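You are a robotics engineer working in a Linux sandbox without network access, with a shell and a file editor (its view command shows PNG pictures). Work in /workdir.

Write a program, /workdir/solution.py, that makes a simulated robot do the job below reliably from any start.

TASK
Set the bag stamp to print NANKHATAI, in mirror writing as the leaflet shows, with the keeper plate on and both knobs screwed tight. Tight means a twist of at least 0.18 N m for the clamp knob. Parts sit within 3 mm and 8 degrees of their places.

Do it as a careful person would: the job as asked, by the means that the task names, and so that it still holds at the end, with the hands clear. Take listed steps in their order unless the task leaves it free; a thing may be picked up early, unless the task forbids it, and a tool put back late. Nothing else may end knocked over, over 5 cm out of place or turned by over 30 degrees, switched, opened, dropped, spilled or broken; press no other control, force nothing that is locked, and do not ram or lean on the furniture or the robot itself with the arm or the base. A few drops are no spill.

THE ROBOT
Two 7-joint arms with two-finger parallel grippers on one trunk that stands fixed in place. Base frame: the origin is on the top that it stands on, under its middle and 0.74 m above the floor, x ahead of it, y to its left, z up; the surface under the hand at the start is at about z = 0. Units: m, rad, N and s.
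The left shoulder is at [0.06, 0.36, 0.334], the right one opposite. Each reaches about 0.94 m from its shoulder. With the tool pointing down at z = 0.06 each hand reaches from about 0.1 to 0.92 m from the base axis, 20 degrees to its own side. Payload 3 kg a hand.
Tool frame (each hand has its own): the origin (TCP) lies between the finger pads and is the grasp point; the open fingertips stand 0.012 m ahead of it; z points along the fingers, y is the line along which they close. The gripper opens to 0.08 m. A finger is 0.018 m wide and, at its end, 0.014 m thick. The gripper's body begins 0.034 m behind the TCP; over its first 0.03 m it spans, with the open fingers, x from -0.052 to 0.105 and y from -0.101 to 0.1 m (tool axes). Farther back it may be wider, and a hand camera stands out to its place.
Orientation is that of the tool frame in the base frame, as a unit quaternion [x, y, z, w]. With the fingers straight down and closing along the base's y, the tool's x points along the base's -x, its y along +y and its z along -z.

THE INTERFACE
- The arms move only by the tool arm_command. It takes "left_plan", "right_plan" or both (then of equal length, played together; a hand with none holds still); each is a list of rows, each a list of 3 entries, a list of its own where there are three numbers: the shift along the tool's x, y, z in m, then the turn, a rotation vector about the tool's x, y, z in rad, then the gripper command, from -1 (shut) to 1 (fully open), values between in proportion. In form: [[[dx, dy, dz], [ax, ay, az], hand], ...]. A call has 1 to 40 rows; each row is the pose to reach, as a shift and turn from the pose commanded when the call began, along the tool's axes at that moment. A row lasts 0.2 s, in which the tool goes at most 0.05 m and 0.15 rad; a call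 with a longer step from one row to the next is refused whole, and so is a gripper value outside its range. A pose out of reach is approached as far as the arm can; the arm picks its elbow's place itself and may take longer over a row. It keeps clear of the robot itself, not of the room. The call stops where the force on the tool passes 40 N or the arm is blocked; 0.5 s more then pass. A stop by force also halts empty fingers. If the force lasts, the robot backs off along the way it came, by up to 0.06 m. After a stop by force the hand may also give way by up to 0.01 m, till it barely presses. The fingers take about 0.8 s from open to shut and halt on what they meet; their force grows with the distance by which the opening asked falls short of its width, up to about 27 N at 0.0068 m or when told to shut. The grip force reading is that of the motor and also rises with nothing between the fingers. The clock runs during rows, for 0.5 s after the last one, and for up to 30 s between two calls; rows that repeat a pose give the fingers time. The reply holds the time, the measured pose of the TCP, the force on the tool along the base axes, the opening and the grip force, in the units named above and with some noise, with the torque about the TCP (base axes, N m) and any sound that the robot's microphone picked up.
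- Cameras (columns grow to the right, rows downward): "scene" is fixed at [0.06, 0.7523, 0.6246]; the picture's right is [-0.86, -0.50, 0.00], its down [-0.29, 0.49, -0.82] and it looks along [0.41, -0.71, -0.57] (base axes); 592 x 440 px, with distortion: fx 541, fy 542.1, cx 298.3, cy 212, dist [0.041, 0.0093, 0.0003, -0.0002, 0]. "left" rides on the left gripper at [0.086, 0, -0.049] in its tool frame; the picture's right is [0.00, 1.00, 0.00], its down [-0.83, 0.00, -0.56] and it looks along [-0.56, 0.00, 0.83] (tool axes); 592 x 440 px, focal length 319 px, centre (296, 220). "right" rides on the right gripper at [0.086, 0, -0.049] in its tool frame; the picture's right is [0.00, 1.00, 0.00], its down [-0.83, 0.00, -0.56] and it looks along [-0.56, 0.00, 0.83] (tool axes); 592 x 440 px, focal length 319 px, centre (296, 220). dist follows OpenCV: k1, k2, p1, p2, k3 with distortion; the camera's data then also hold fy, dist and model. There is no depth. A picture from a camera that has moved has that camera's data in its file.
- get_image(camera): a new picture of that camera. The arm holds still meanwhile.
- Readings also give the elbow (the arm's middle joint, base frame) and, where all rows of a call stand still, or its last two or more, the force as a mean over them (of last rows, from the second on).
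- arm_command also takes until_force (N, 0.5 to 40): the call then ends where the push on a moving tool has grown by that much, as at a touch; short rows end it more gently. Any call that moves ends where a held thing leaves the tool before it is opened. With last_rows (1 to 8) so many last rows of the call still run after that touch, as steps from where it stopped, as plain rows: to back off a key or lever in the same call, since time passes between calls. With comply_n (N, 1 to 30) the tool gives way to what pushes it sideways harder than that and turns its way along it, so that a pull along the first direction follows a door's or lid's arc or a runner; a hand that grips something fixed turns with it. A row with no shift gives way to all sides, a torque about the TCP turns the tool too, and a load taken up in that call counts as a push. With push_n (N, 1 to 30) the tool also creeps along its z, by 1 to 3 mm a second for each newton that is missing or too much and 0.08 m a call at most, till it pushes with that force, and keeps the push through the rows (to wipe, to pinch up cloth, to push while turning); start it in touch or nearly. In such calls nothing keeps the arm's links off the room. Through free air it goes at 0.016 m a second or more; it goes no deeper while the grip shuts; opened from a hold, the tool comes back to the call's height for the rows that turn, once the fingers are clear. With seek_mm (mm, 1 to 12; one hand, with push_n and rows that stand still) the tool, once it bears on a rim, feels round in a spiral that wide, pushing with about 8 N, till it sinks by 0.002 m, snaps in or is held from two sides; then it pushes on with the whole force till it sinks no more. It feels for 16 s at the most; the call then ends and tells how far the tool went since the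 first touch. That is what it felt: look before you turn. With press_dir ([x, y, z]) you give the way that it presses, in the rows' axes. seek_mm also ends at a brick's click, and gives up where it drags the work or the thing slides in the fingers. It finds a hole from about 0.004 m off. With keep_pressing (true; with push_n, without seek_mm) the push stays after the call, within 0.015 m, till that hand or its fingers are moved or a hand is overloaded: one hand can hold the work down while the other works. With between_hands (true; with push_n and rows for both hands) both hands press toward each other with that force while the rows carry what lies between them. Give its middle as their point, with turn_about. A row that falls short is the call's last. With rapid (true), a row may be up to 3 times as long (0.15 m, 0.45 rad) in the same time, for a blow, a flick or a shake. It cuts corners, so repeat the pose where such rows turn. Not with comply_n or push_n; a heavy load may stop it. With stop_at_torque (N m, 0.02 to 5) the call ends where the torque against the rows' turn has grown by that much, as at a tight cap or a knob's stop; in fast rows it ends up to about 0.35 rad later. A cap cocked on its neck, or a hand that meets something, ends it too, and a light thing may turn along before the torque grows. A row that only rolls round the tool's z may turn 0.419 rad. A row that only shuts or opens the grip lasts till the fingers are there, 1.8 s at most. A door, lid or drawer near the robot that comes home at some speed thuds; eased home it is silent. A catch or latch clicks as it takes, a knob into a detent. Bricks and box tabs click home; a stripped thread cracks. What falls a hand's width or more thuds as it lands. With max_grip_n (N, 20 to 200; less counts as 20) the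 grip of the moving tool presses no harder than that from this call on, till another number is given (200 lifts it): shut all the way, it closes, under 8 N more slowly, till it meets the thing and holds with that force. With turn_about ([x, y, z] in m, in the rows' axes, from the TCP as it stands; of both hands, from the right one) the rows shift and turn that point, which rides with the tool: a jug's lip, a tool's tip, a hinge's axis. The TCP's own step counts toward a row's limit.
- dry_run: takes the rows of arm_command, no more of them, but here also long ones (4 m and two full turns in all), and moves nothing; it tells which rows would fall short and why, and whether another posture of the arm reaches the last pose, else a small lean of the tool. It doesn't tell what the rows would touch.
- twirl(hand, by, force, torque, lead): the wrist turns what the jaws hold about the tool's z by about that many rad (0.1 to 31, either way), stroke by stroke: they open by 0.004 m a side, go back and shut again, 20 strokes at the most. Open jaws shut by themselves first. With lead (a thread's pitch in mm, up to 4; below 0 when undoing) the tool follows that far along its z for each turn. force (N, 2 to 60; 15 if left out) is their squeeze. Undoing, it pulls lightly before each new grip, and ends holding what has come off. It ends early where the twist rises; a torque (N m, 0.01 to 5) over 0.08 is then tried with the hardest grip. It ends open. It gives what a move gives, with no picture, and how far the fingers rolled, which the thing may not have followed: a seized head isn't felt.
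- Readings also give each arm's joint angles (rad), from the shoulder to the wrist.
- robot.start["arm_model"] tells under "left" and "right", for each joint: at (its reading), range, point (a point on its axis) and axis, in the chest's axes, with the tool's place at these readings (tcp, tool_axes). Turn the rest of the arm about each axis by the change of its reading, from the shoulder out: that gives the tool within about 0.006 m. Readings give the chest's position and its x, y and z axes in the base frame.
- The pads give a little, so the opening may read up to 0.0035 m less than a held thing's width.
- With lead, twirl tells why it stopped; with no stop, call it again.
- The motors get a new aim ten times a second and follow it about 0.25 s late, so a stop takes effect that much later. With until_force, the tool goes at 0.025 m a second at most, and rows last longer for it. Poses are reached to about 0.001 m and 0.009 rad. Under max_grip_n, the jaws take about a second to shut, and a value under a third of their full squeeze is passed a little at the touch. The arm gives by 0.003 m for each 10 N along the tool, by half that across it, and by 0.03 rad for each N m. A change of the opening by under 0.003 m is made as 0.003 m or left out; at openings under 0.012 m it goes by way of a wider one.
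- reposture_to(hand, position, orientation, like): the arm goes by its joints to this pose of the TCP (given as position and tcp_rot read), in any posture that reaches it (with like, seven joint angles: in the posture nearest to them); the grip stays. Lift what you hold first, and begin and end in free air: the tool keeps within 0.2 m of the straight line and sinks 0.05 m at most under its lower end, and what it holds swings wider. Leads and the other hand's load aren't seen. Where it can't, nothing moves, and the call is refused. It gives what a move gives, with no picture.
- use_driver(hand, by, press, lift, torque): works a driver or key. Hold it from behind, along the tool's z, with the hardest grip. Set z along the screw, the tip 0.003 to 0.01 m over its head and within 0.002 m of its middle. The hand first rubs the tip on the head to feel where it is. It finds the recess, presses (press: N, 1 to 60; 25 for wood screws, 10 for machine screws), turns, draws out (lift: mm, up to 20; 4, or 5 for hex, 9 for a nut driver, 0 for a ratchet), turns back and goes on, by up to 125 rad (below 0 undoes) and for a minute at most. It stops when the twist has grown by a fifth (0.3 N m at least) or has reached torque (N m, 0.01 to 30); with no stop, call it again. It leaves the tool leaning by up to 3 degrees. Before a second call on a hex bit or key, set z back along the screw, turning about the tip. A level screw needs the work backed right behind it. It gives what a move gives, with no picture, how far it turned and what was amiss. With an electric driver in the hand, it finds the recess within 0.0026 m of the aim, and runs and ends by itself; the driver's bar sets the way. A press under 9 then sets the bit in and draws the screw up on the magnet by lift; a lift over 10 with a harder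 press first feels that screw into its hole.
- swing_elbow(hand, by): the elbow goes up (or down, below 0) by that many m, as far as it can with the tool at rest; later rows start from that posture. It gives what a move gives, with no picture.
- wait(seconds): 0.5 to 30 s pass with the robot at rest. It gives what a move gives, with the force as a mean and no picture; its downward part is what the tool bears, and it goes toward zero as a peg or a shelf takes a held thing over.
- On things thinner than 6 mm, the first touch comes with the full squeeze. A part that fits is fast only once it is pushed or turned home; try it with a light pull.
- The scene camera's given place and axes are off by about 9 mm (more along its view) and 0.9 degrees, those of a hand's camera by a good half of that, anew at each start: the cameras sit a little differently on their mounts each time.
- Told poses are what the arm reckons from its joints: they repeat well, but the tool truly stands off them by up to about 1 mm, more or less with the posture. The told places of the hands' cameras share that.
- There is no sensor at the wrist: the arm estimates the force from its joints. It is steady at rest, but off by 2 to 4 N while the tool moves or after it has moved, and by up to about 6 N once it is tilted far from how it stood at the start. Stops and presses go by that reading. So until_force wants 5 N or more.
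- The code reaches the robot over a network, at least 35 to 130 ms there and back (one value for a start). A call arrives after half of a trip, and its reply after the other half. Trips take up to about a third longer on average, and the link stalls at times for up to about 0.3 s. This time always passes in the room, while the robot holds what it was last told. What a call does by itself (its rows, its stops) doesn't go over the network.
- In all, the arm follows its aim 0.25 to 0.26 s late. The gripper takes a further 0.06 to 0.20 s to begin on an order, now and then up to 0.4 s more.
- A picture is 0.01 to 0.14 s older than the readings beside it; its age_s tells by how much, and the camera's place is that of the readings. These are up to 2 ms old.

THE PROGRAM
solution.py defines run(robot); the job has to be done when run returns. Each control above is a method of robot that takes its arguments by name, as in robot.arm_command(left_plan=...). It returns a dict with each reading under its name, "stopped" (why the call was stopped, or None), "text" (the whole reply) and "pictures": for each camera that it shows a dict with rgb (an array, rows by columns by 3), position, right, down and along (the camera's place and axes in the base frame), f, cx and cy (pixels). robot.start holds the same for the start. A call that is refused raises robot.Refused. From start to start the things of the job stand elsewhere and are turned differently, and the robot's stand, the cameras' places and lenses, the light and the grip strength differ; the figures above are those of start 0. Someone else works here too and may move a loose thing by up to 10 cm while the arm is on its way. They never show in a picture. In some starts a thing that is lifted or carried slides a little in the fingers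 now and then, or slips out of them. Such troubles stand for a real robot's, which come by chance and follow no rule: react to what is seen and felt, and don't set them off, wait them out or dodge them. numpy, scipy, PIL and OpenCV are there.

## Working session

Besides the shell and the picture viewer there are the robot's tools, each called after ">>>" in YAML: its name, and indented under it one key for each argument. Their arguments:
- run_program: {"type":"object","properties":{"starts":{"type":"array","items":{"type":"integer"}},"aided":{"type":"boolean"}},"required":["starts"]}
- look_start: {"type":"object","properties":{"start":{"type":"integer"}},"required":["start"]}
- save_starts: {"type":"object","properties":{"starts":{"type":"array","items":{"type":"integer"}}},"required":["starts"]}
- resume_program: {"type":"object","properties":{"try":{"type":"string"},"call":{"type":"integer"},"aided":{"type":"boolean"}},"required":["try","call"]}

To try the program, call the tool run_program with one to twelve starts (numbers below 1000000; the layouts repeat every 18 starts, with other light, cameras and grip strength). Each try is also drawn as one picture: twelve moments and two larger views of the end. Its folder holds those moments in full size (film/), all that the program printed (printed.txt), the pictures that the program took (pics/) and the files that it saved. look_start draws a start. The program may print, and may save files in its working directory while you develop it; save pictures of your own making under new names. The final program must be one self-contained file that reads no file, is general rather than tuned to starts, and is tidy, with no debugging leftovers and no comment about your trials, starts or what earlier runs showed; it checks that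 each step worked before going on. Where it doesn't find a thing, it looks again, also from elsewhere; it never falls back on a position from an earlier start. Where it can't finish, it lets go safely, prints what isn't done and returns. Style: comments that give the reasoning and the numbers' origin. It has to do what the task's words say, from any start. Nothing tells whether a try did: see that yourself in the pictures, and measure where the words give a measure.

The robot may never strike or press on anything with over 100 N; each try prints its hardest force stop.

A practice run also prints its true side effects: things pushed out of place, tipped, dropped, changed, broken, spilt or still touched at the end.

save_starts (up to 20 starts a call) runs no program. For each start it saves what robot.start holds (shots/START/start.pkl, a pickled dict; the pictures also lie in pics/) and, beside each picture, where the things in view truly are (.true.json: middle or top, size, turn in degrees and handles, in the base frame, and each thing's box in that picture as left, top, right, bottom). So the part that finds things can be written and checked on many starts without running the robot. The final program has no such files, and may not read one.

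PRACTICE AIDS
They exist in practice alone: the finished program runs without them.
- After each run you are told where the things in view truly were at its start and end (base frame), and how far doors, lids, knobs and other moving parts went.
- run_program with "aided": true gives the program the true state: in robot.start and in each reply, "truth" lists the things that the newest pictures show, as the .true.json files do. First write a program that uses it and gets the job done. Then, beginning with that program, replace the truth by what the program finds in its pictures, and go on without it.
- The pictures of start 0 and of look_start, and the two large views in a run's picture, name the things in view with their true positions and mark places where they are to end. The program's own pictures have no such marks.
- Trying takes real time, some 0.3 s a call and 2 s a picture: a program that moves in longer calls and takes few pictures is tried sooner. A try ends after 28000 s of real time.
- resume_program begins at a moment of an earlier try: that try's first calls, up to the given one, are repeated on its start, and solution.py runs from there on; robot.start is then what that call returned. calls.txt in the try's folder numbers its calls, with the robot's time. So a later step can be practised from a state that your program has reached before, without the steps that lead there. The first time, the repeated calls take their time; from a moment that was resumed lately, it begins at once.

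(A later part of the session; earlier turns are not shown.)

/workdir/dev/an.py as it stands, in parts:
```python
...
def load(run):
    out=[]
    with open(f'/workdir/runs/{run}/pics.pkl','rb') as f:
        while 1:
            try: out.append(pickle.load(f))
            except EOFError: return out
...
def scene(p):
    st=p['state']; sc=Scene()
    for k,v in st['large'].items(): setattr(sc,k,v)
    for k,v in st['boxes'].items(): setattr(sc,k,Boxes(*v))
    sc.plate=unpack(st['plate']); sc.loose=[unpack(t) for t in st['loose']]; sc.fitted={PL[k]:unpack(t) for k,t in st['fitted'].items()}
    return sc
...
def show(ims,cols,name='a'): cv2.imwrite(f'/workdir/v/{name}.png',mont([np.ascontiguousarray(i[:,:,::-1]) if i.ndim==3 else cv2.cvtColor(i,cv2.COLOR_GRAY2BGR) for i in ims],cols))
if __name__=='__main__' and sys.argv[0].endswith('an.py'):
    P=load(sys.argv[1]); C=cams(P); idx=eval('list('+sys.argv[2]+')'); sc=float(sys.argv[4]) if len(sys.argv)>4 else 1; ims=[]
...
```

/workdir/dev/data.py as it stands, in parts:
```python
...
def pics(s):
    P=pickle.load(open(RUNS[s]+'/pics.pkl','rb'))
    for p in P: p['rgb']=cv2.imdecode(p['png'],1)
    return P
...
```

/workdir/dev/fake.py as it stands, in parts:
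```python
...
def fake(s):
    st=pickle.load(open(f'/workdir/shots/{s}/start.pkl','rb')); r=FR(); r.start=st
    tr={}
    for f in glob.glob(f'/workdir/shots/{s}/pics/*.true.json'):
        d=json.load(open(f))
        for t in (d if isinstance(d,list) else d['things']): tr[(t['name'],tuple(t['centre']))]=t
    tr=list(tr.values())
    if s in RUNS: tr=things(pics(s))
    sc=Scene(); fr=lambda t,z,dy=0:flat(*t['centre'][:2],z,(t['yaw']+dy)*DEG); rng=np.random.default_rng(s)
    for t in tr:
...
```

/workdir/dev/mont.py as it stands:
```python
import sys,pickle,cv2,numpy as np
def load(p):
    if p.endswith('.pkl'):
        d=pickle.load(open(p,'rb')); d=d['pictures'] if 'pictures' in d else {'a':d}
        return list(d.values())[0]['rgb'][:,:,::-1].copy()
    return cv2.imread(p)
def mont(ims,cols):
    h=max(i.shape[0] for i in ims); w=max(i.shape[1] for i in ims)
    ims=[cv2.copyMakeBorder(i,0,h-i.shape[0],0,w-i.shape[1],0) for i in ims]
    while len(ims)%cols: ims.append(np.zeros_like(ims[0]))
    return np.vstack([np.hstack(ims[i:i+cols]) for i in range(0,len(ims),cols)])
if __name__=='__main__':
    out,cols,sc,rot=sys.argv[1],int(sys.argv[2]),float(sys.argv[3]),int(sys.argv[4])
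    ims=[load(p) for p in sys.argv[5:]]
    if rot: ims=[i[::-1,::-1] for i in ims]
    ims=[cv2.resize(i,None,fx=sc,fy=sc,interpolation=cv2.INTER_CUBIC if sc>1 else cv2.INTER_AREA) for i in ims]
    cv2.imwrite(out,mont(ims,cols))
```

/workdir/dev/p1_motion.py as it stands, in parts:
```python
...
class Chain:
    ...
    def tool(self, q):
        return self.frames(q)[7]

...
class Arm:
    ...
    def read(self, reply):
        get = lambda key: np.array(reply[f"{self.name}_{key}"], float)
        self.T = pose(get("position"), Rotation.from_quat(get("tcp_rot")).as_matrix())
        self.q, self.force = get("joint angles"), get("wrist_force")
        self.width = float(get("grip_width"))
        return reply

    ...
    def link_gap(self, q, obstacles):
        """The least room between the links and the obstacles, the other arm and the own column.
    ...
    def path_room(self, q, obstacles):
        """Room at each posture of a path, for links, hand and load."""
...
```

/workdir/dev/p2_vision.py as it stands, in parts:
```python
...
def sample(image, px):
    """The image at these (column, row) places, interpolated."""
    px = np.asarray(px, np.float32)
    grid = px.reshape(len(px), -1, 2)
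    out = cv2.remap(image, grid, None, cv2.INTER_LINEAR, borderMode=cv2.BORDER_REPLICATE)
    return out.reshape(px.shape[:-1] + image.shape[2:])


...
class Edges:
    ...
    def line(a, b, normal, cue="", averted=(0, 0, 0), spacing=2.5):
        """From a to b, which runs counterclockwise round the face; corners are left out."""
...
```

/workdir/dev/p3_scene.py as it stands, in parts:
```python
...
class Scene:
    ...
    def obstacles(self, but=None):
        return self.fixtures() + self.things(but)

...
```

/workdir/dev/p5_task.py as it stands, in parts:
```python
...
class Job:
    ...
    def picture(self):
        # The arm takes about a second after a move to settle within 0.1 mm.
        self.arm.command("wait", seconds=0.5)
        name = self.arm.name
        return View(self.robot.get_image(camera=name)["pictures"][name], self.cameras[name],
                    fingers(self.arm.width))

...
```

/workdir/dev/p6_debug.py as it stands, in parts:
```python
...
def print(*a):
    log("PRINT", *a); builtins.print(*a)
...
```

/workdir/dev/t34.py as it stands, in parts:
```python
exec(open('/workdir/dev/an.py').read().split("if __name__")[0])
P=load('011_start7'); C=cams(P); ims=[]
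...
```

>>> resume_program:
  try: "011_start7"
  call: 412
  aided: true

```text
start 7: the program ran to its end; ended at 616 s after 2 calls; force stops 0; side effects: st block8 is still touched; picture: runs/013_start7/film.png
truly, at the start (base frame, m): stamp holder middle [0.367, -0.084, 0.017], turned 59.0 degrees; letter n block middle [0.251, 0.092, 0.024], turned -39.0 degrees; letter a block middle [0.323, 0.133, 0.024], turned 112.0 degrees; letter n block middle [0.474, 0.149, 0.007], turned 161.0 degrees; letter k block middle [0.35, 0.328, 0.016], turned -85.0 degrees; letter h block middle [0.352, 0.22, 0.024], turned 90.0 degrees; letter a block middle [0.341, 0.185, 0.024], turned 130.0 degrees; letter t block middle [0.421, 0.102, 0.024], turned 173.0 degrees; letter a block middle [0.22, 0.259, 0.016], turned -152.0 degrees; letter i block middle [0.453, 0.25, 0.024], turned -177.0 degrees; keeper plate middle [0.345, -0.313, 0.022], turned 6.0 degrees; clamp knob middle [0.392, -0.409, 0.014], turned -24.0 degrees; clamp knob middle [0.379, -0.257, 0.014], turned 113.0 degrees; stamp leaflet middle [0.613, 0.052, 0.133], turned -85.0 degrees; letter l block middle [0.412, 0.215, 0.024], turned -93.0 degrees; letter board middle [0.341, 0.194, 0.004], turned -93.0 degrees
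truly, at the end (base frame, m): stamp holder middle [0.364, -0.086, 0.017], turned 60.0 degrees; letter n block middle [0.328, -0.149, 0.024], turned 60.0 degrees; letter a block middle [0.337, -0.133, 0.024], turned -120.0 degrees; letter n block middle [0.345, -0.117, 0.024], turned -120.0 degrees; letter k block middle [0.355, -0.102, 0.024], turned -120.0 degrees; letter h block middle [0.364, -0.086, 0.024], turned 60.0 degrees; letter a block middle [0.373, -0.071, 0.024], turned -120.0 degrees; letter t block middle [0.382, -0.055, 0.024], turned -120.0 degrees; letter a block middle [0.39, -0.039, 0.024], turned -120.0 degrees; letter i block middle [0.4, -0.023, 0.024], turned 60.0 degrees; keeper plate middle [0.345, -0.313, 0.022], turned 6.0 degrees; clamp knob middle [0.392, -0.409, 0.014], turned -24.0 degrees; clamp knob middle [0.379, -0.257, 0.014], turned 113.0 degrees; stamp leaflet middle [0.613, 0.052, 0.133], turned -85.0 degrees; letter board middle [0.341, 0.194, 0.004], turned -93.0 degrees; letter e block middle [0.269, 0.173, 0.024], turned -93.0 degrees
['time: 615.5', 'left_position: [0.4029, -0.0189, 0.0334]', 'left_tcp_rot: [0.868, 0.496, -0.033, 0.02]', 'left_wrist_force: [0.0, -0.6, -0.1]', 'left_mean force: [0.0, -0.39, 6.49]', 'left_ft_torque: [0.12, 0.17, 0.03]', 'left_grip_width: 0.0184', 'left_gripper_force: 30.1', "left joints allow a turn about the tool's z of: [3.142, -4.189]", 'the left tool went since the first touch: [-0.0011, 0.0045, -0.0091]', 'stopped in row 3 (left hand): it sank and bears again, or is held from two sides; the commanded pose is now the measured one']
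moved [-0.8  4.1 -9.4] dt 5.899999999999977
[('stamp holder', [0.364, -0.086, 0.017], 0), ('letter n block', [0.328, -0.149, 0.024], 0), ('letter a block', [0.337, -0.133, 0.024], 0), ('letter n block', [0.345, -0.117, 0.024], 0), ('letter k block', [0.355, -0.102, 0.024], 0), ('letter h block', [0.364, -0.086, 0.024], 0), ('letter a block', [0.373, -0.071, 0.024], 0), ('letter t block', [0.382, -0.055, 0.024], 0), ('letter a block', [0.39, -0.039, 0.024], 0), ('letter i block', [0.4, -0.023, 0.024], 4), ('letter e block', [0.269, 0.173, 0.024], 0)]
```

```bash
cd /workdir; export OMP_NUM_THREADS=1; grep -n "^\[1[12][0-9] \|^\[13[0-6] " runs/011_start5/log.txt | grep -v "checks\|count" | cut -c1-190 | sed -n 6,40p;  sed -n 122,131p runs/011_start5/calls.txt; ls runs/011_start5 runs/011_start5/film | head -30
```

```text
77:[127 241s] STOPPED reposture_to stopped (left hand): the force on the tool passed its limit at 40 N (the readings are from after the stop); the commanded pose is now the measured one
78:[128 242s] STOPPED reposture_to stopped (left hand): the force on the tool passed its limit at 40 N (the readings are from after the stop); the commanded pose is now the measured one
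79:[134 249s] pic 30 insert left
80:[134 249s] held block N 0.84 46 [ 0.13 -0.11  0.14] [-0.07  0.23  0.04]
81:[134 249s] holder 0.92 172 [ 1.12 -0.31 -0.21] 0.02515012508722717
122 230.7 s arm_command
123 233.4 s arm_command
124 234.4 s arm_command
125 236.2 s arm_command
126 239.0 s reposture_to
127 241.2 s reposture_to
128 242.4 s reposture_to
129 244.5 s reposture_to
130 246.2 s reposture_to
131 247.8 s reposture_to
runs/011_start5:
calls.txt
film
film.png
log.txt
pics
pics.pkl
printed.txt
solution.py

runs/011_start5/film:
00_0s.png
01_37s.png
02_77s.png
03_123s.png
04_174s.png
05_246s.png
06_379s.png
07_525s.png
08_683s.png
09_802s.png
10_944s.png
11_1069s.png
```

```bash
cd /workdir; cat > solution.py <<'E'
import numpy as np
def run(robot):
    print([l for l in robot.start['text'].split('\n') if l.startswith(('left','right_j','stop','sound'))])
    robot.get_image(camera='scene'); robot.get_image(camera='right')
E
grep -n "^\[1[01][0-9] \|^\[12[0-6] " runs/011_start5/log.txt | grep -v "checks\|count" | cut -c1-190 | tail -8
```

```text
65:[106 201s] pic 26 look right
66:[106 201s]   new  knob@[ 341. -153.   14.] t0 <kn t0 e[1.5 0.4 0. ]> [(800, 0.77, 0.88, 61), (800, 0.77, 0.85, 0, 0.008), (799, 0.77, 0.85, 0, 0.008)]
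68:[109 208s] pic 27 look right
69:[113 215s] pic 28 look right
70:[113 215s]   new  knob@[ 285. -347.    6.] t0 <kn t0 e[1.2 0.1 0. ]> [(772, 0.65, 0.96, 66), (772, 0.65, 0.89, 0, 0.0), (466, 0.65, 0.9, 6, 0.0)]
72:[113 215s] take block N [0.38 0.41 0.02] left c2.0 w19/29 tilt -0 roll 0 at [ 0.  0. 26.] low 22.0
73:[120 228s] pic 29 take left
76:[123 233s] lower None above 0.4 [ 0.9 -0.5  0.7]
```

>>> resume_program:
  try: "011_start5"
  call: 126

```text
start 5: the program ran to its end; ended at 239 s after 2 calls; force stops 0; side effects: st block2 is still touched; picture: runs/014_start5/film.png
truly, at the start (base frame, m): stamp holder middle [0.309, 0.037, 0.017], turned 41.0 degrees; letter n block middle [0.298, 0.318, 0.024], turned 70.0 degrees; letter a block middle [0.321, 0.214, 0.024], turned 128.0 degrees; letter n block middle [0.381, 0.408, 0.024], turned 97.0 degrees; letter k block middle [0.417, 0.352, 0.007], turned 96.0 degrees; letter h block middle [0.332, 0.407, 0.024], turned 55.0 degrees; letter a block middle [0.186, 0.226, 0.024], turned -125.0 degrees; letter t block middle [0.237, 0.385, 0.024], turned -18.0 degrees; letter a block middle [0.38, 0.247, 0.024], turned -63.0 degrees; letter i block middle [0.382, 0.198, 0.024], turned -95.0 degrees; keeper plate middle [0.3, -0.201, 0.022], turned -3.0 degrees; clamp knob middle [0.339, -0.153, 0.014], turned -79.0 degrees; clamp knob middle [0.284, -0.347, 0.006], turned -114.0 degrees; stamp leaflet middle [0.568, 0.029, 0.133], turned -90.0 degrees; letter l block middle [0.351, 0.327, 0.024], turned -89.0 degrees; letter board middle [0.281, 0.301, 0.004], turned -89.0 degrees
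truly, at the end (base frame, m): stamp holder middle [0.309, 0.037, 0.017], turned 41.0 degrees; letter n block middle [0.298, 0.318, 0.024], turned 70.0 degrees; letter a block middle [0.321, 0.214, 0.024], turned 128.0 degrees; letter k block middle [0.417, 0.352, 0.007], turned 96.0 degrees; letter h block middle [0.332, 0.407, 0.024], turned 55.0 degrees; letter a block middle [0.186, 0.226, 0.024], turned -125.0 degrees; letter t block middle [0.237, 0.385, 0.024], turned -18.0 degrees; letter a block middle [0.38, 0.247, 0.024], turned -63.0 degrees; letter i block middle [0.382, 0.198, 0.024], turned -95.0 degrees; keeper plate middle [0.3, -0.201, 0.022], turned -3.0 degrees; clamp knob middle [0.339, -0.153, 0.014], turned -79.0 degrees; clamp knob middle [0.284, -0.347, 0.006], turned -114.0 degrees; letter l block middle [0.351, 0.327, 0.024], turned -89.0 degrees; red towel middle [0.42, -0.484, 0.021], its own corners [[0.478, -0.578, 0.004], [0.404, -0.511, 0.001], [0.33, -0.479, 0.005], [0.465, -0.42, 0.007]], 20% lying open; letter board middle [0.281, 0.301, 0.004], turned -89.0 degrees
['left_position: [0.4961, 0.5933, 0.2402]', 'left_tcp_rot: [-0.304, 0.946, 0.081, 0.074]', 'left_wrist_force: [1.6, 0.3, -0.4]', 'left_ft_torque: [-0.06, 0.09, 0.16]', 'left_grip_width: 0.0182', 'left_gripper_force: 30.7', 'left_joint angles: [-0.592, -0.093, 0.122, 2.491, -0.23, 0.583, 0.335]', 'left_elbow: [0.109, 0.381, 0.656]', 'right_joint angles: [0.131, -0.876, -0.473, 2.506, -0.36, 1.461, 0.356]']
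```

>>> resume_program:
  try: "011_start5"
  call: 127

```text
start 5: the program ran to its end; ended at 242 s after 2 calls; force stops 1, the hardest at 40 N; side effects: st block2 is still touched; picture: runs/015_start5/film.png
truly, at the start (base frame, m): stamp holder middle [0.309, 0.037, 0.017], turned 41.0 degrees; letter n block middle [0.298, 0.318, 0.024], turned 70.0 degrees; letter a block middle [0.321, 0.214, 0.024], turned 128.0 degrees; letter n block middle [0.381, 0.408, 0.024], turned 97.0 degrees; letter k block middle [0.417, 0.352, 0.007], turned 96.0 degrees; letter h block middle [0.332, 0.407, 0.024], turned 55.0 degrees; letter a block middle [0.186, 0.226, 0.024], turned -125.0 degrees; letter t block middle [0.237, 0.385, 0.024], turned -18.0 degrees; letter a block middle [0.38, 0.247, 0.024], turned -63.0 degrees; letter i block middle [0.382, 0.198, 0.024], turned -95.0 degrees; keeper plate middle [0.3, -0.201, 0.022], turned -3.0 degrees; clamp knob middle [0.339, -0.153, 0.014], turned -79.0 degrees; clamp knob middle [0.284, -0.347, 0.006], turned -114.0 degrees; stamp leaflet middle [0.568, 0.029, 0.133], turned -90.0 degrees; letter l block middle [0.351, 0.327, 0.024], turned -89.0 degrees; letter board middle [0.281, 0.301, 0.004], turned -89.0 degrees
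truly, at the end (base frame, m): stamp holder middle [0.309, 0.037, 0.017], turned 41.0 degrees; letter n block middle [0.298, 0.318, 0.024], turned 70.0 degrees; letter a block middle [0.321, 0.214, 0.024], turned 128.0 degrees; letter n block middle [0.666, 0.215, 0.305], turned -39.0 degrees; letter k block middle [0.417, 0.352, 0.007], turned 96.0 degrees; letter h block middle [0.332, 0.407, 0.024], turned 55.0 degrees; letter a block middle [0.186, 0.226, 0.024], turned -125.0 degrees; letter t block middle [0.237, 0.385, 0.024], turned -18.0 degrees; letter a block middle [0.38, 0.247, 0.024], turned -63.0 degrees; letter i block middle [0.382, 0.198, 0.024], turned -95.0 degrees; keeper plate middle [0.3, -0.201, 0.022], turned -3.0 degrees; clamp knob middle [0.339, -0.153, 0.014], turned -79.0 degrees; clamp knob middle [0.284, -0.347, 0.006], turned -114.0 degrees; stamp leaflet middle [0.568, 0.029, 0.133], turned -90.0 degrees; red towel middle [0.42, -0.484, 0.021], its own corners [[0.478, -0.578, 0.004], [0.404, -0.511, 0.001], [0.33, -0.479, 0.005], [0.465, -0.42, 0.007]], 20% lying open; letter l block middle [0.351, 0.327, 0.024], turned -89.0 degrees
['left_position: [0.6597, 0.2142, 0.315]', 'left_tcp_rot: [0.293, 0.92, 0.085, 0.247]', 'left_wrist_force: [0.1, 1.7, -1.6]', 'left_ft_torque: [-0.18, -0.08, 0.02]', 'left_grip_width: 0.0182', 'left_gripper_force: 30.7', 'left_joint angles: [-0.682, 0.086, 0.918, 2.224, -0.508, 0.393, 0.024]', 'left_elbow: [0.161, 0.357, 0.645]', 'right_joint angles: [0.131, -0.878, -0.471, 2.508, -0.36, 1.463, 0.356]', 'stops so far: 1, the hardest at 40 N', 'stopped (left hand): the force on the tool passed its limit at 40 N (the readings are from after the stop); the commanded pose is now the measured one']
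```

```bash
cd /workdir; ls runs/015_start5/pics runs/014_start5/pics; python3 dev/mont.py v/a.png 2 1.3 0 runs/014_start5/pics/*scene.png runs/015_start5/pics/*scene.png 2>&1 | tail -1
```

```text
runs/014_start5/pics:
157_scene.json
157_scene.png
158_right.json
158_right.png

runs/015_start5/pics:
159_scene.json
159_scene.png
160_right.json
160_right.png
```

View /workdir/v/a.png

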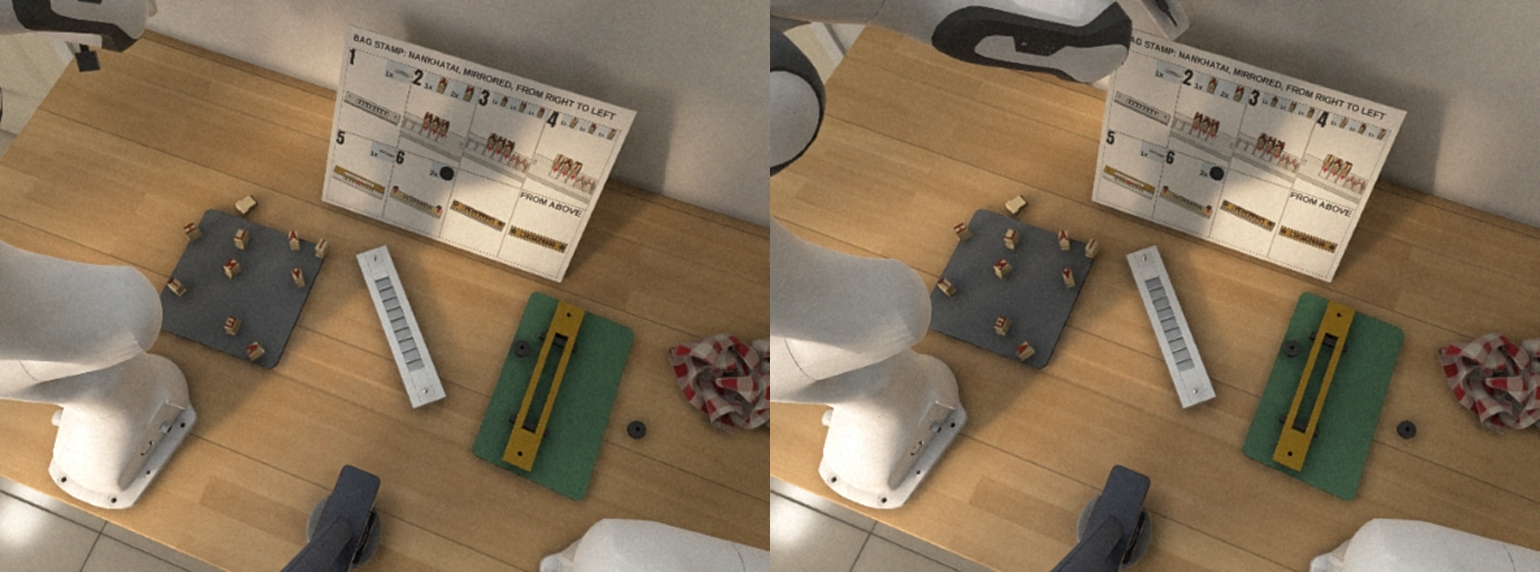

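```bash
cd /workdir; export OMP_NUM_THREADS=1; cat dev/fake.py | head -40; cat > dev/t35.py <<'E'
exec(open('/workdir/dev/an.py').read().split("if __name__")[0])
import json
ims=[]
for s in range(18):
    st=pickle.load(open(f'/workdir/shots/{s}/start.pkl','rb')); p=st['pictures']['scene']
    tr=json.load(open(glob.glob(f'/workdir/shots/{s}/pics/*scene.true.json')[0])); tr=tr if isinstance(tr,list) else tr['things']
    lf=[t for t in tr if 'leaflet' in t['name']][0]; tw=[t for t in tr if 'towel' in t['name']]
    R=np.array([p['right'],p['down'],p['along']]); xs=np.arange(0.6,0.86,0.001); ys=np.arange(0.3,0.55,0.002)
    G=np.stack(np.meshgrid(xs,ys),-1); pts=(np.concatenate([G,0*G[...,:1]],-1)-p['position'])@R.T
    px=pts[...,:2]/pts[...,2:]; r2=(px**2).sum(-1,keepdims=True); d=p.get('dist',[0,0]); px=px*(1+d[0]*r2+d[1]*r2**2)*p['f']+[p['cx'],p['cy']]
    im=sample(p['rgb'],px); im=np.ascontiguousarray(im)
    for x in (.65,.7,.75,.8): cv2.line(im,(int((x-.6)*1000),0),(int((x-.6)*1000),12),(0,255,0))
    cv2.putText(im,f"{s} lf{lf['centre'][0]:.3f} tw{tw[0]['centre'][0] if tw else 0:.2f}",(2,118),0,0.5,(255,255,0),1); ims.append(im)
show(ims,6)
E
python3 dev/t35.py
```

```text
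# scenes from the truth of the saved starts, and arms without a robot
exec(open('/workdir/dev/env.py').read())
exec(compile(open('/workdir/dev/p4_plan.py').read(),'p4','exec'))
import json
class FR: pass
def fake(s):
    st=pickle.load(open(f'/workdir/shots/{s}/start.pkl','rb')); r=FR(); r.start=st
    tr={}
    for f in glob.glob(f'/workdir/shots/{s}/pics/*.true.json'):
        d=json.load(open(f))
        for t in (d if isinstance(d,list) else d['things']): tr[(t['name'],tuple(t['centre']))]=t
    tr=list(tr.values())
    if s in RUNS: tr=things(pics(s))
    sc=Scene(); fr=lambda t,z,dy=0:flat(*t['centre'][:2],z,(t['yaw']+dy)*DEG); rng=np.random.default_rng(s)
    for t in tr:
        n=t['name']
        if n=='stamp holder': sc.holder=fr(t,0)
        elif n=='stamp leaflet': sc.leaflet=fr(t,0,90)@shift(-0.0965)
        elif n=='letter board': sc.mat=fr(t,0)
        elif n=='keeper board': sc.board=fr(t,0,90 if t['size'][0]<t['size'][1] else 0)
        elif n=='keeper plate': sc.plate=Thing(PLATE,fr(t,.02)); sc.rests=RESTS.at(sc.plate.T)
        elif 'towel' in n: sc.cloth=Boxes.mm((-65,65,-90,90,0,35)).at(shift(*t['centre'][:2]))
        elif 'knob' in n:
            R=spin(2,-np.pi/2)@spin(1,t['tilt']*DEG); T=shift(*t['centre'])@R@shift(z=-.006); sc.loose.append(Thing(KNOB,T,sure=True))
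        elif 'block' in n:
            if t['tilt']<5: sc.loose.append(Thing(BLOCKS[n[7].upper()],fr(t,t['foot_top_z'][0]),t['foot_top_z'][0],sure=True,letter=n[7].upper()))
            else:
                R=spin(2,t['yaw']*DEG)@spin(0,98*DEG) if t['tilt']==98 else spin(2,rng.uniform(0,6.28))@spin(1,t['tilt']*DEG)
                sc.loose.append(Thing(BLANK,shift(*t['centre'])@R@shift(z=-.0155),sure=True))
    F=pickle.load(open('/workdir/dev/found.pkl','rb'))
    if s in F and 'rand' not in sys.argv: sc.loose=[Thing(BLOCKS[l] if l else BLANK if b else KNOB,T,lv,sure=True,letter=l) for b,l,T,lv in F[s]]
    L,R=Arm(r,'left',sc),Arm(r,'right',sc); L.other,R.other=R,L
    for a,sg in((L,1),(R,-1)):
        q,c=a.postures([shift(0.34,0.52*sg,0.42)@spin(2,0.5*sg)@DOWN],TABLE); a.q=q[c.argmin()]; a.T=a.chain.tool(a.q)
    return sc,L,R
```

View /workdir/v/a.png

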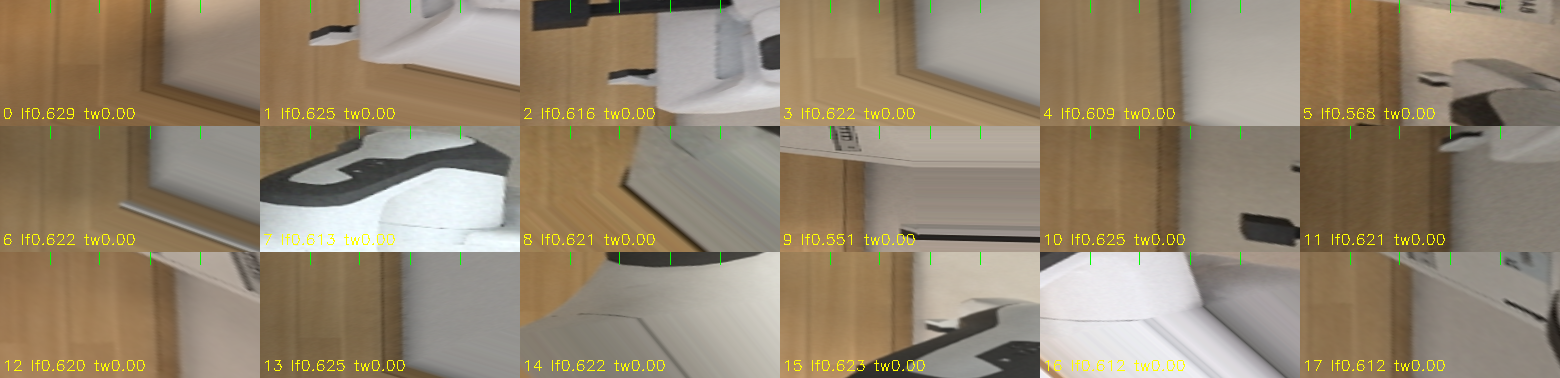

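```bash
cd /workdir; export OMP_NUM_THREADS=1; cat >> dev/an.py <<'E'

class FR: pass
def arms(p,s,sc):
    r=FR(); r.start=pickle.load(open(f'/workdir/shots/{s}/start.pkl','rb')); L,R=Arm(r,'left',sc),Arm(r,'right',sc); L.other,R.other=R,L
    for a,q in zip((L,R),p['state']['q']): a.q=q; a.T=a.aim=a.chain.tool(q)
    return L,R
E
python3 - <<'E'
s=open('/workdir/dev/an.py').read(); a=s.index('if __name__'); b=s.index('\nclass FR'); open('/workdir/dev/an.py','w').write(s[:a]+s[b:].lstrip()+s[a:b])
E
cat > dev/t36.py <<'E'
exec(open('/workdir/dev/an.py').read().split("if __name__")[0])
for run,s in (('011_start5',5),('011_start2',2),('011_start7',7),('011_start0',0)):
  P=load(run); print(run)
  for i,p in enumerate(P[:-1]):
    if p['label']=='take' and P[i+1]['label']=='insert' and i<80:
        sc=scene(P[i+1]); L,R=arms(p,s,sc); a=L if p['arm']=='left' else R; k=int(a is R); a.opening=a.width=0.019
        goal=P[i+1]['state']['q'][k]; q=np.linspace(a.q,goal,40); ob=sc.obstacles()+CLUTTER
        room=a.path_room(q,ob); lg=a.link_gap(q,NOTHING); T=a.chain.tool(q)
        print(i,p['arm'][0],a.q.round(1),goal.round(1),'room %.0f self %.0f'%(room.min()*1e3,lg.min()*1e3),'tilt %.0f'%(np.arccos(-T[:,2,2]).max()/DEG),'zmin %.0f'%(T[:,2,3].min()*1e3))
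E
python3 dev/t36.py
```

```text
011_start5
29 l [-0.3 -0.   0.2  3.   0.   0.2  1.5] [-0.5  1.   1.4  2.5 -1.4  1.  -0.5] room -32 self 58 tilt 24 zmin 8
32 l [ 0.6 -0.  -0.3  2.9 -0.   0.2 -0.8] [-0.2  0.4  1.1  2.6 -0.8  0.5 -0.8] room 2 self 76 tilt 8 zmin 53
35 l [-0.7  0.2  1.   2.7  2.5 -0.4 -1. ] [-0.1  0.3  1.   2.7 -0.7  0.4 -1. ] room 28 self 40 tilt 22 zmin 85
43 l [-0.1  0.1  0.1  2.7  0.   0.3 -2.8] [ 0.1  0.2  0.8  2.7 -0.3  0.3 -1.3] room 12 self 105 tilt 3 zmin 78
46 l [-1.1  0.4  1.3  2.7  2.1 -0.5 -1.1] [-0.1  0.2  0.9  2.7 -0.4  0.3 -1.3] room 1 self 71 tilt 22 zmin 86
51 l [-0.   0.3  0.7  2.5  2.7 -0.4  0.1] [ 0.2  0.2  0.6  2.7 -0.3  0.3 -1.4] room 30 self 111 tilt 22 zmin 86
54 l [-0.9  0.1  0.9  2.8  2.7 -0.4  0.1] [ 1.1  0.1 -0.3  2.7 -0.2  0.3  1.7] room 14 self 15 tilt 14 zmin 81
63 l [ 0.7  0.4  0.4  2.4 -0.3  0.4  1.7] [ 0.6  0.1  0.2  2.7 -0.1  0.3 -1.6] room 30 self 125 tilt 0 zmin 81
70 l [ 1.5  0.2 -0.7  2.7 -2.6 -0.3 -0.2] [ 1.6  0.2 -0.7  2.7  0.4  0.3  1.2] room 21 self 57 tilt 19 zmin 79
73 l [ 1.3  0.1 -0.7  2.8  0.2  0.3  1.8] [ 1.2  0.2 -0.4  2.7  0.2  0.3 -1.9] room 30 self 95 tilt 0 zmin 88
78 r [ 1.3  0.3 -0.8  2.6 -2.6 -0.4 -3.1] [ 1.   0.4  0.1  2.4 -0.1  0.4 -2.7] room 11 self 98 tilt 21 zmin 72
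011_start2
25 l [-1.7 -0.6  1.7  2.8  1.3  0.7 -0.5] [-1.4 -0.4  2.3  2.4  0.7  0.5  0.1] room 22 self 68 tilt 4 zmin 71
28 l [-1.2 -0.4  1.8  2.8  1.1  0.5 -0.8] [-1.3 -0.4  2.3  2.5  0.7  0.5  0.1] room 30 self 74 tilt 1 zmin 79
31 l [-1.  -0.4  1.6  2.9  1.2  0.5  1.1] [ 0.4  0.3  0.5  2.5 -0.3  0.4  0.8] room 30 self 43 tilt 6 zmin 89
34 l [ 0.5  0.2 -1.   2.7 -2.6 -0.3  0.2] [ 0.5  0.2  0.4  2.6 -0.2  0.4  0.8] room 22 self 43 tilt 16 zmin 77
37 l [ 0.5  0.2 -0.6  2.6 -2.6 -0.4  1.4] [ 0.1  0.2  0.8  2.6 -0.6  0.3  1.1] room 26 self 82 tilt 16 zmin 76
40 l [ 0.4  0.2 -0.5  2.6 -2.7 -0.4 -1.6] [-0.1  0.3  1.   2.6 -0.6  0.4  1.1] room 15 self 78 tilt 15 zmin 69
43 l [-0.4  0.1  0.1  2.8 -0.   0.3 -1.1] [-0.3  0.4  1.2  2.7 -0.9  0.5 -1.8] room 2 self 58 tilt 8 zmin 52
60 l [-0.4  0.4  0.   2.3 -0.   0.4 -1.7] [-0.4  0.5  1.3  2.7 -1.   0.6  1.5] room -19 self 41 tilt 9 zmin 42
63 l [-0.1  0.   0.2  2.8 -0.   0.3 -1.2] [-0.5  0.6  1.3  2.7 -1.1  0.6 -1.6] room -16 self 29 tilt 13 zmin 37
68 r [ 0.5  0.1  0.   2.8 -0.   0.2 -2.6] [ 0.5  0.1  0.4  2.8 -0.2  0.2 -1.8] room 24 self 101 tilt 0 zmin 79
011_start7
31 r [ 0.1  0.6  1.   2.4 -0.8  0.5 -0.8] [-0.1  0.   0.8  2.8 -0.2  0.4 -3.4] room 30 self 76 tilt 6 zmin 81
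34 r [ 1.   0.4  0.1  2.2 -0.   0.5 -0.9] [ 0.4  0.1  0.3  2.8 -0.1  0.3 -3.4] room 30 self 100 tilt 1 zmin 89
45 l [ 1.2  0.2 -0.3  2.6  0.2  0.3  1.7] [ 1.2  0.4 -0.2  2.2  0.1  0.5 -1.2] room 30 self 127 tilt 0 zmin 82
48 l [ 2.   0.5 -1.5  2.9  1.2  0.5 -2.2] [ 1.5  0.5 -0.5  2.2  0.4  0.5 -1.4] room 13 self 37 tilt 4 zmin 66
51 l [ 0.7 -0.  -0.3  3.  -0.1  0.2 -1.1] [ 0.9  0.4  0.1  2.3 -0.1  0.5 -1.1] room 30 self 72 tilt 2 zmin 89
55 l [ 0.3 -0.   0.3  2.9  0.   0.2 -3.5] [ 0.9  0.4  0.1  2.3 -0.1  0.5 -1.1] room 30 self 86 tilt 2 zmin 89
60 l [ 0.6  0.2 -0.   2.6  0.   0.4 -2.6] [ 0.8  0.4  0.   2.3 -0.   0.5 -1.2] room 30 self 153 tilt 0 zmin 89
63 l [ 0.9  0.1 -0.6  2.8 -2.7 -0.3  0.4] [ 0.8  0.3  0.   2.3  0.1  0.4 -1.3] room 17 self 11 tilt 20 zmin 76
67 l [ 0.4  0.1 -0.1  2.7  0.   0.3  0.3] [ 0.8  0.3  0.   2.3 -0.   0.5 -1.2] room 23 self 129 tilt 0 zmin 88
011_start0
27 l [ 1.4  0.2 -1.2  2.8 -2.5 -0.3 -2.5] [ 1.   0.5  0.   2.1 -0.   0.6 -2.6] room 30 self 26 tilt 27 zmin 83
34 l [ 0.1  0.2 -0.   2.6  0.   0.3  0.9] [ 1.   0.4 -0.   2.2 -0.   0.5  0.6] room 16 self 125 tilt 0 zmin 81
53 l [ 1.   0.1 -0.4  2.7  0.2  0.3  1.4] [ 1.1  0.4 -0.   2.2  0.   0.5  0.5] room 30 self 124 tilt 1 zmin 88
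56 l [ 0.6  0.4  0.6  2.4  2.6 -0.5 -3.2] [ 0.9  0.4  0.1  2.2 -0.   0.6  0.6] room 5 self 120 tilt 26 zmin 74
59 l [ 0.5  0.3  0.5  2.5  2.6 -0.3  1. ] [ 0.8  0.4  0.2  2.3 -0.1  0.6  0.6] room 30 self 127 tilt 27 zmin 88
62 l [ 0.7  0.2  0.1  2.6 -0.   0.3  0.2] [ 0.4  0.4  0.6  2.3 -0.5  0.5  1. ] room 26 self 142 tilt 2 zmin 74
65 l [ 1.   0.2 -0.9  2.8 -2.7 -0.3 -0.2] [ 0.2  0.5  0.9  2.4 -0.6  0.6 -2.1] room -9 self 37 tilt 17 zmin 42
74 l [ 0.   0.4  0.9  2.5 -0.7  0.5 -0.2] [ 0.2  0.5  0.9  2.4 -0.8  0.6  1.2] room 30 self 116 tilt 0 zmin 81
77 l [ 0.5  0.3 -0.7  2.6 -2.6 -0.3  0.2] [ 0.   0.6  1.1  2.4 -0.9  0.7  1.2] room -30 self 97 tilt 15 zmin 16
```

```bash
cd /workdir; export OMP_NUM_THREADS=1; cat > dev/t37.py <<'E'
exec(open('/workdir/dev/an.py').read().split("if __name__")[0])
P=pickle.load(open('/workdir/runs/006_start0/pics.pkl','rb'))
print([(i,p['label']) for i,p in enumerate(P)])
ims=[cv2.imdecode(p['png'],1) for p in P]
lab=[p['label'] for p in P]; over=[i for i,l in enumerate(lab) if l=='over']; after=[i for i,l in enumerate(lab) if l=='after']
show([ims[i] for i in (over[-2],after[-2],over[-1],after[-1])],2)
E
python3 dev/t37.py
```

```text
[(0, 'above'), (1, 'around'), (2, 'gripped'), (3, 'held'), (4, 'over'), (5, 'in'), (6, 'after'), (7, 'above'), (8, 'around'), (9, 'gripped'), (10, 'held'), (11, 'over'), (12, 'in'), (13, 'after'), (14, 'above'), (15, 'gripped'), (16, 'held'), (17, 'over'), (18, 'in'), (19, 'after'), (20, 'above'), (21, 'gripped'), (22, 'held'), (23, 'over'), (24, 'in'), (25, 'twirl'), (26, 'twirl'), (27, 'twirl'), (28, 'after'), (29, 'above'), (30, 'gripped'), (31, 'held')]
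```

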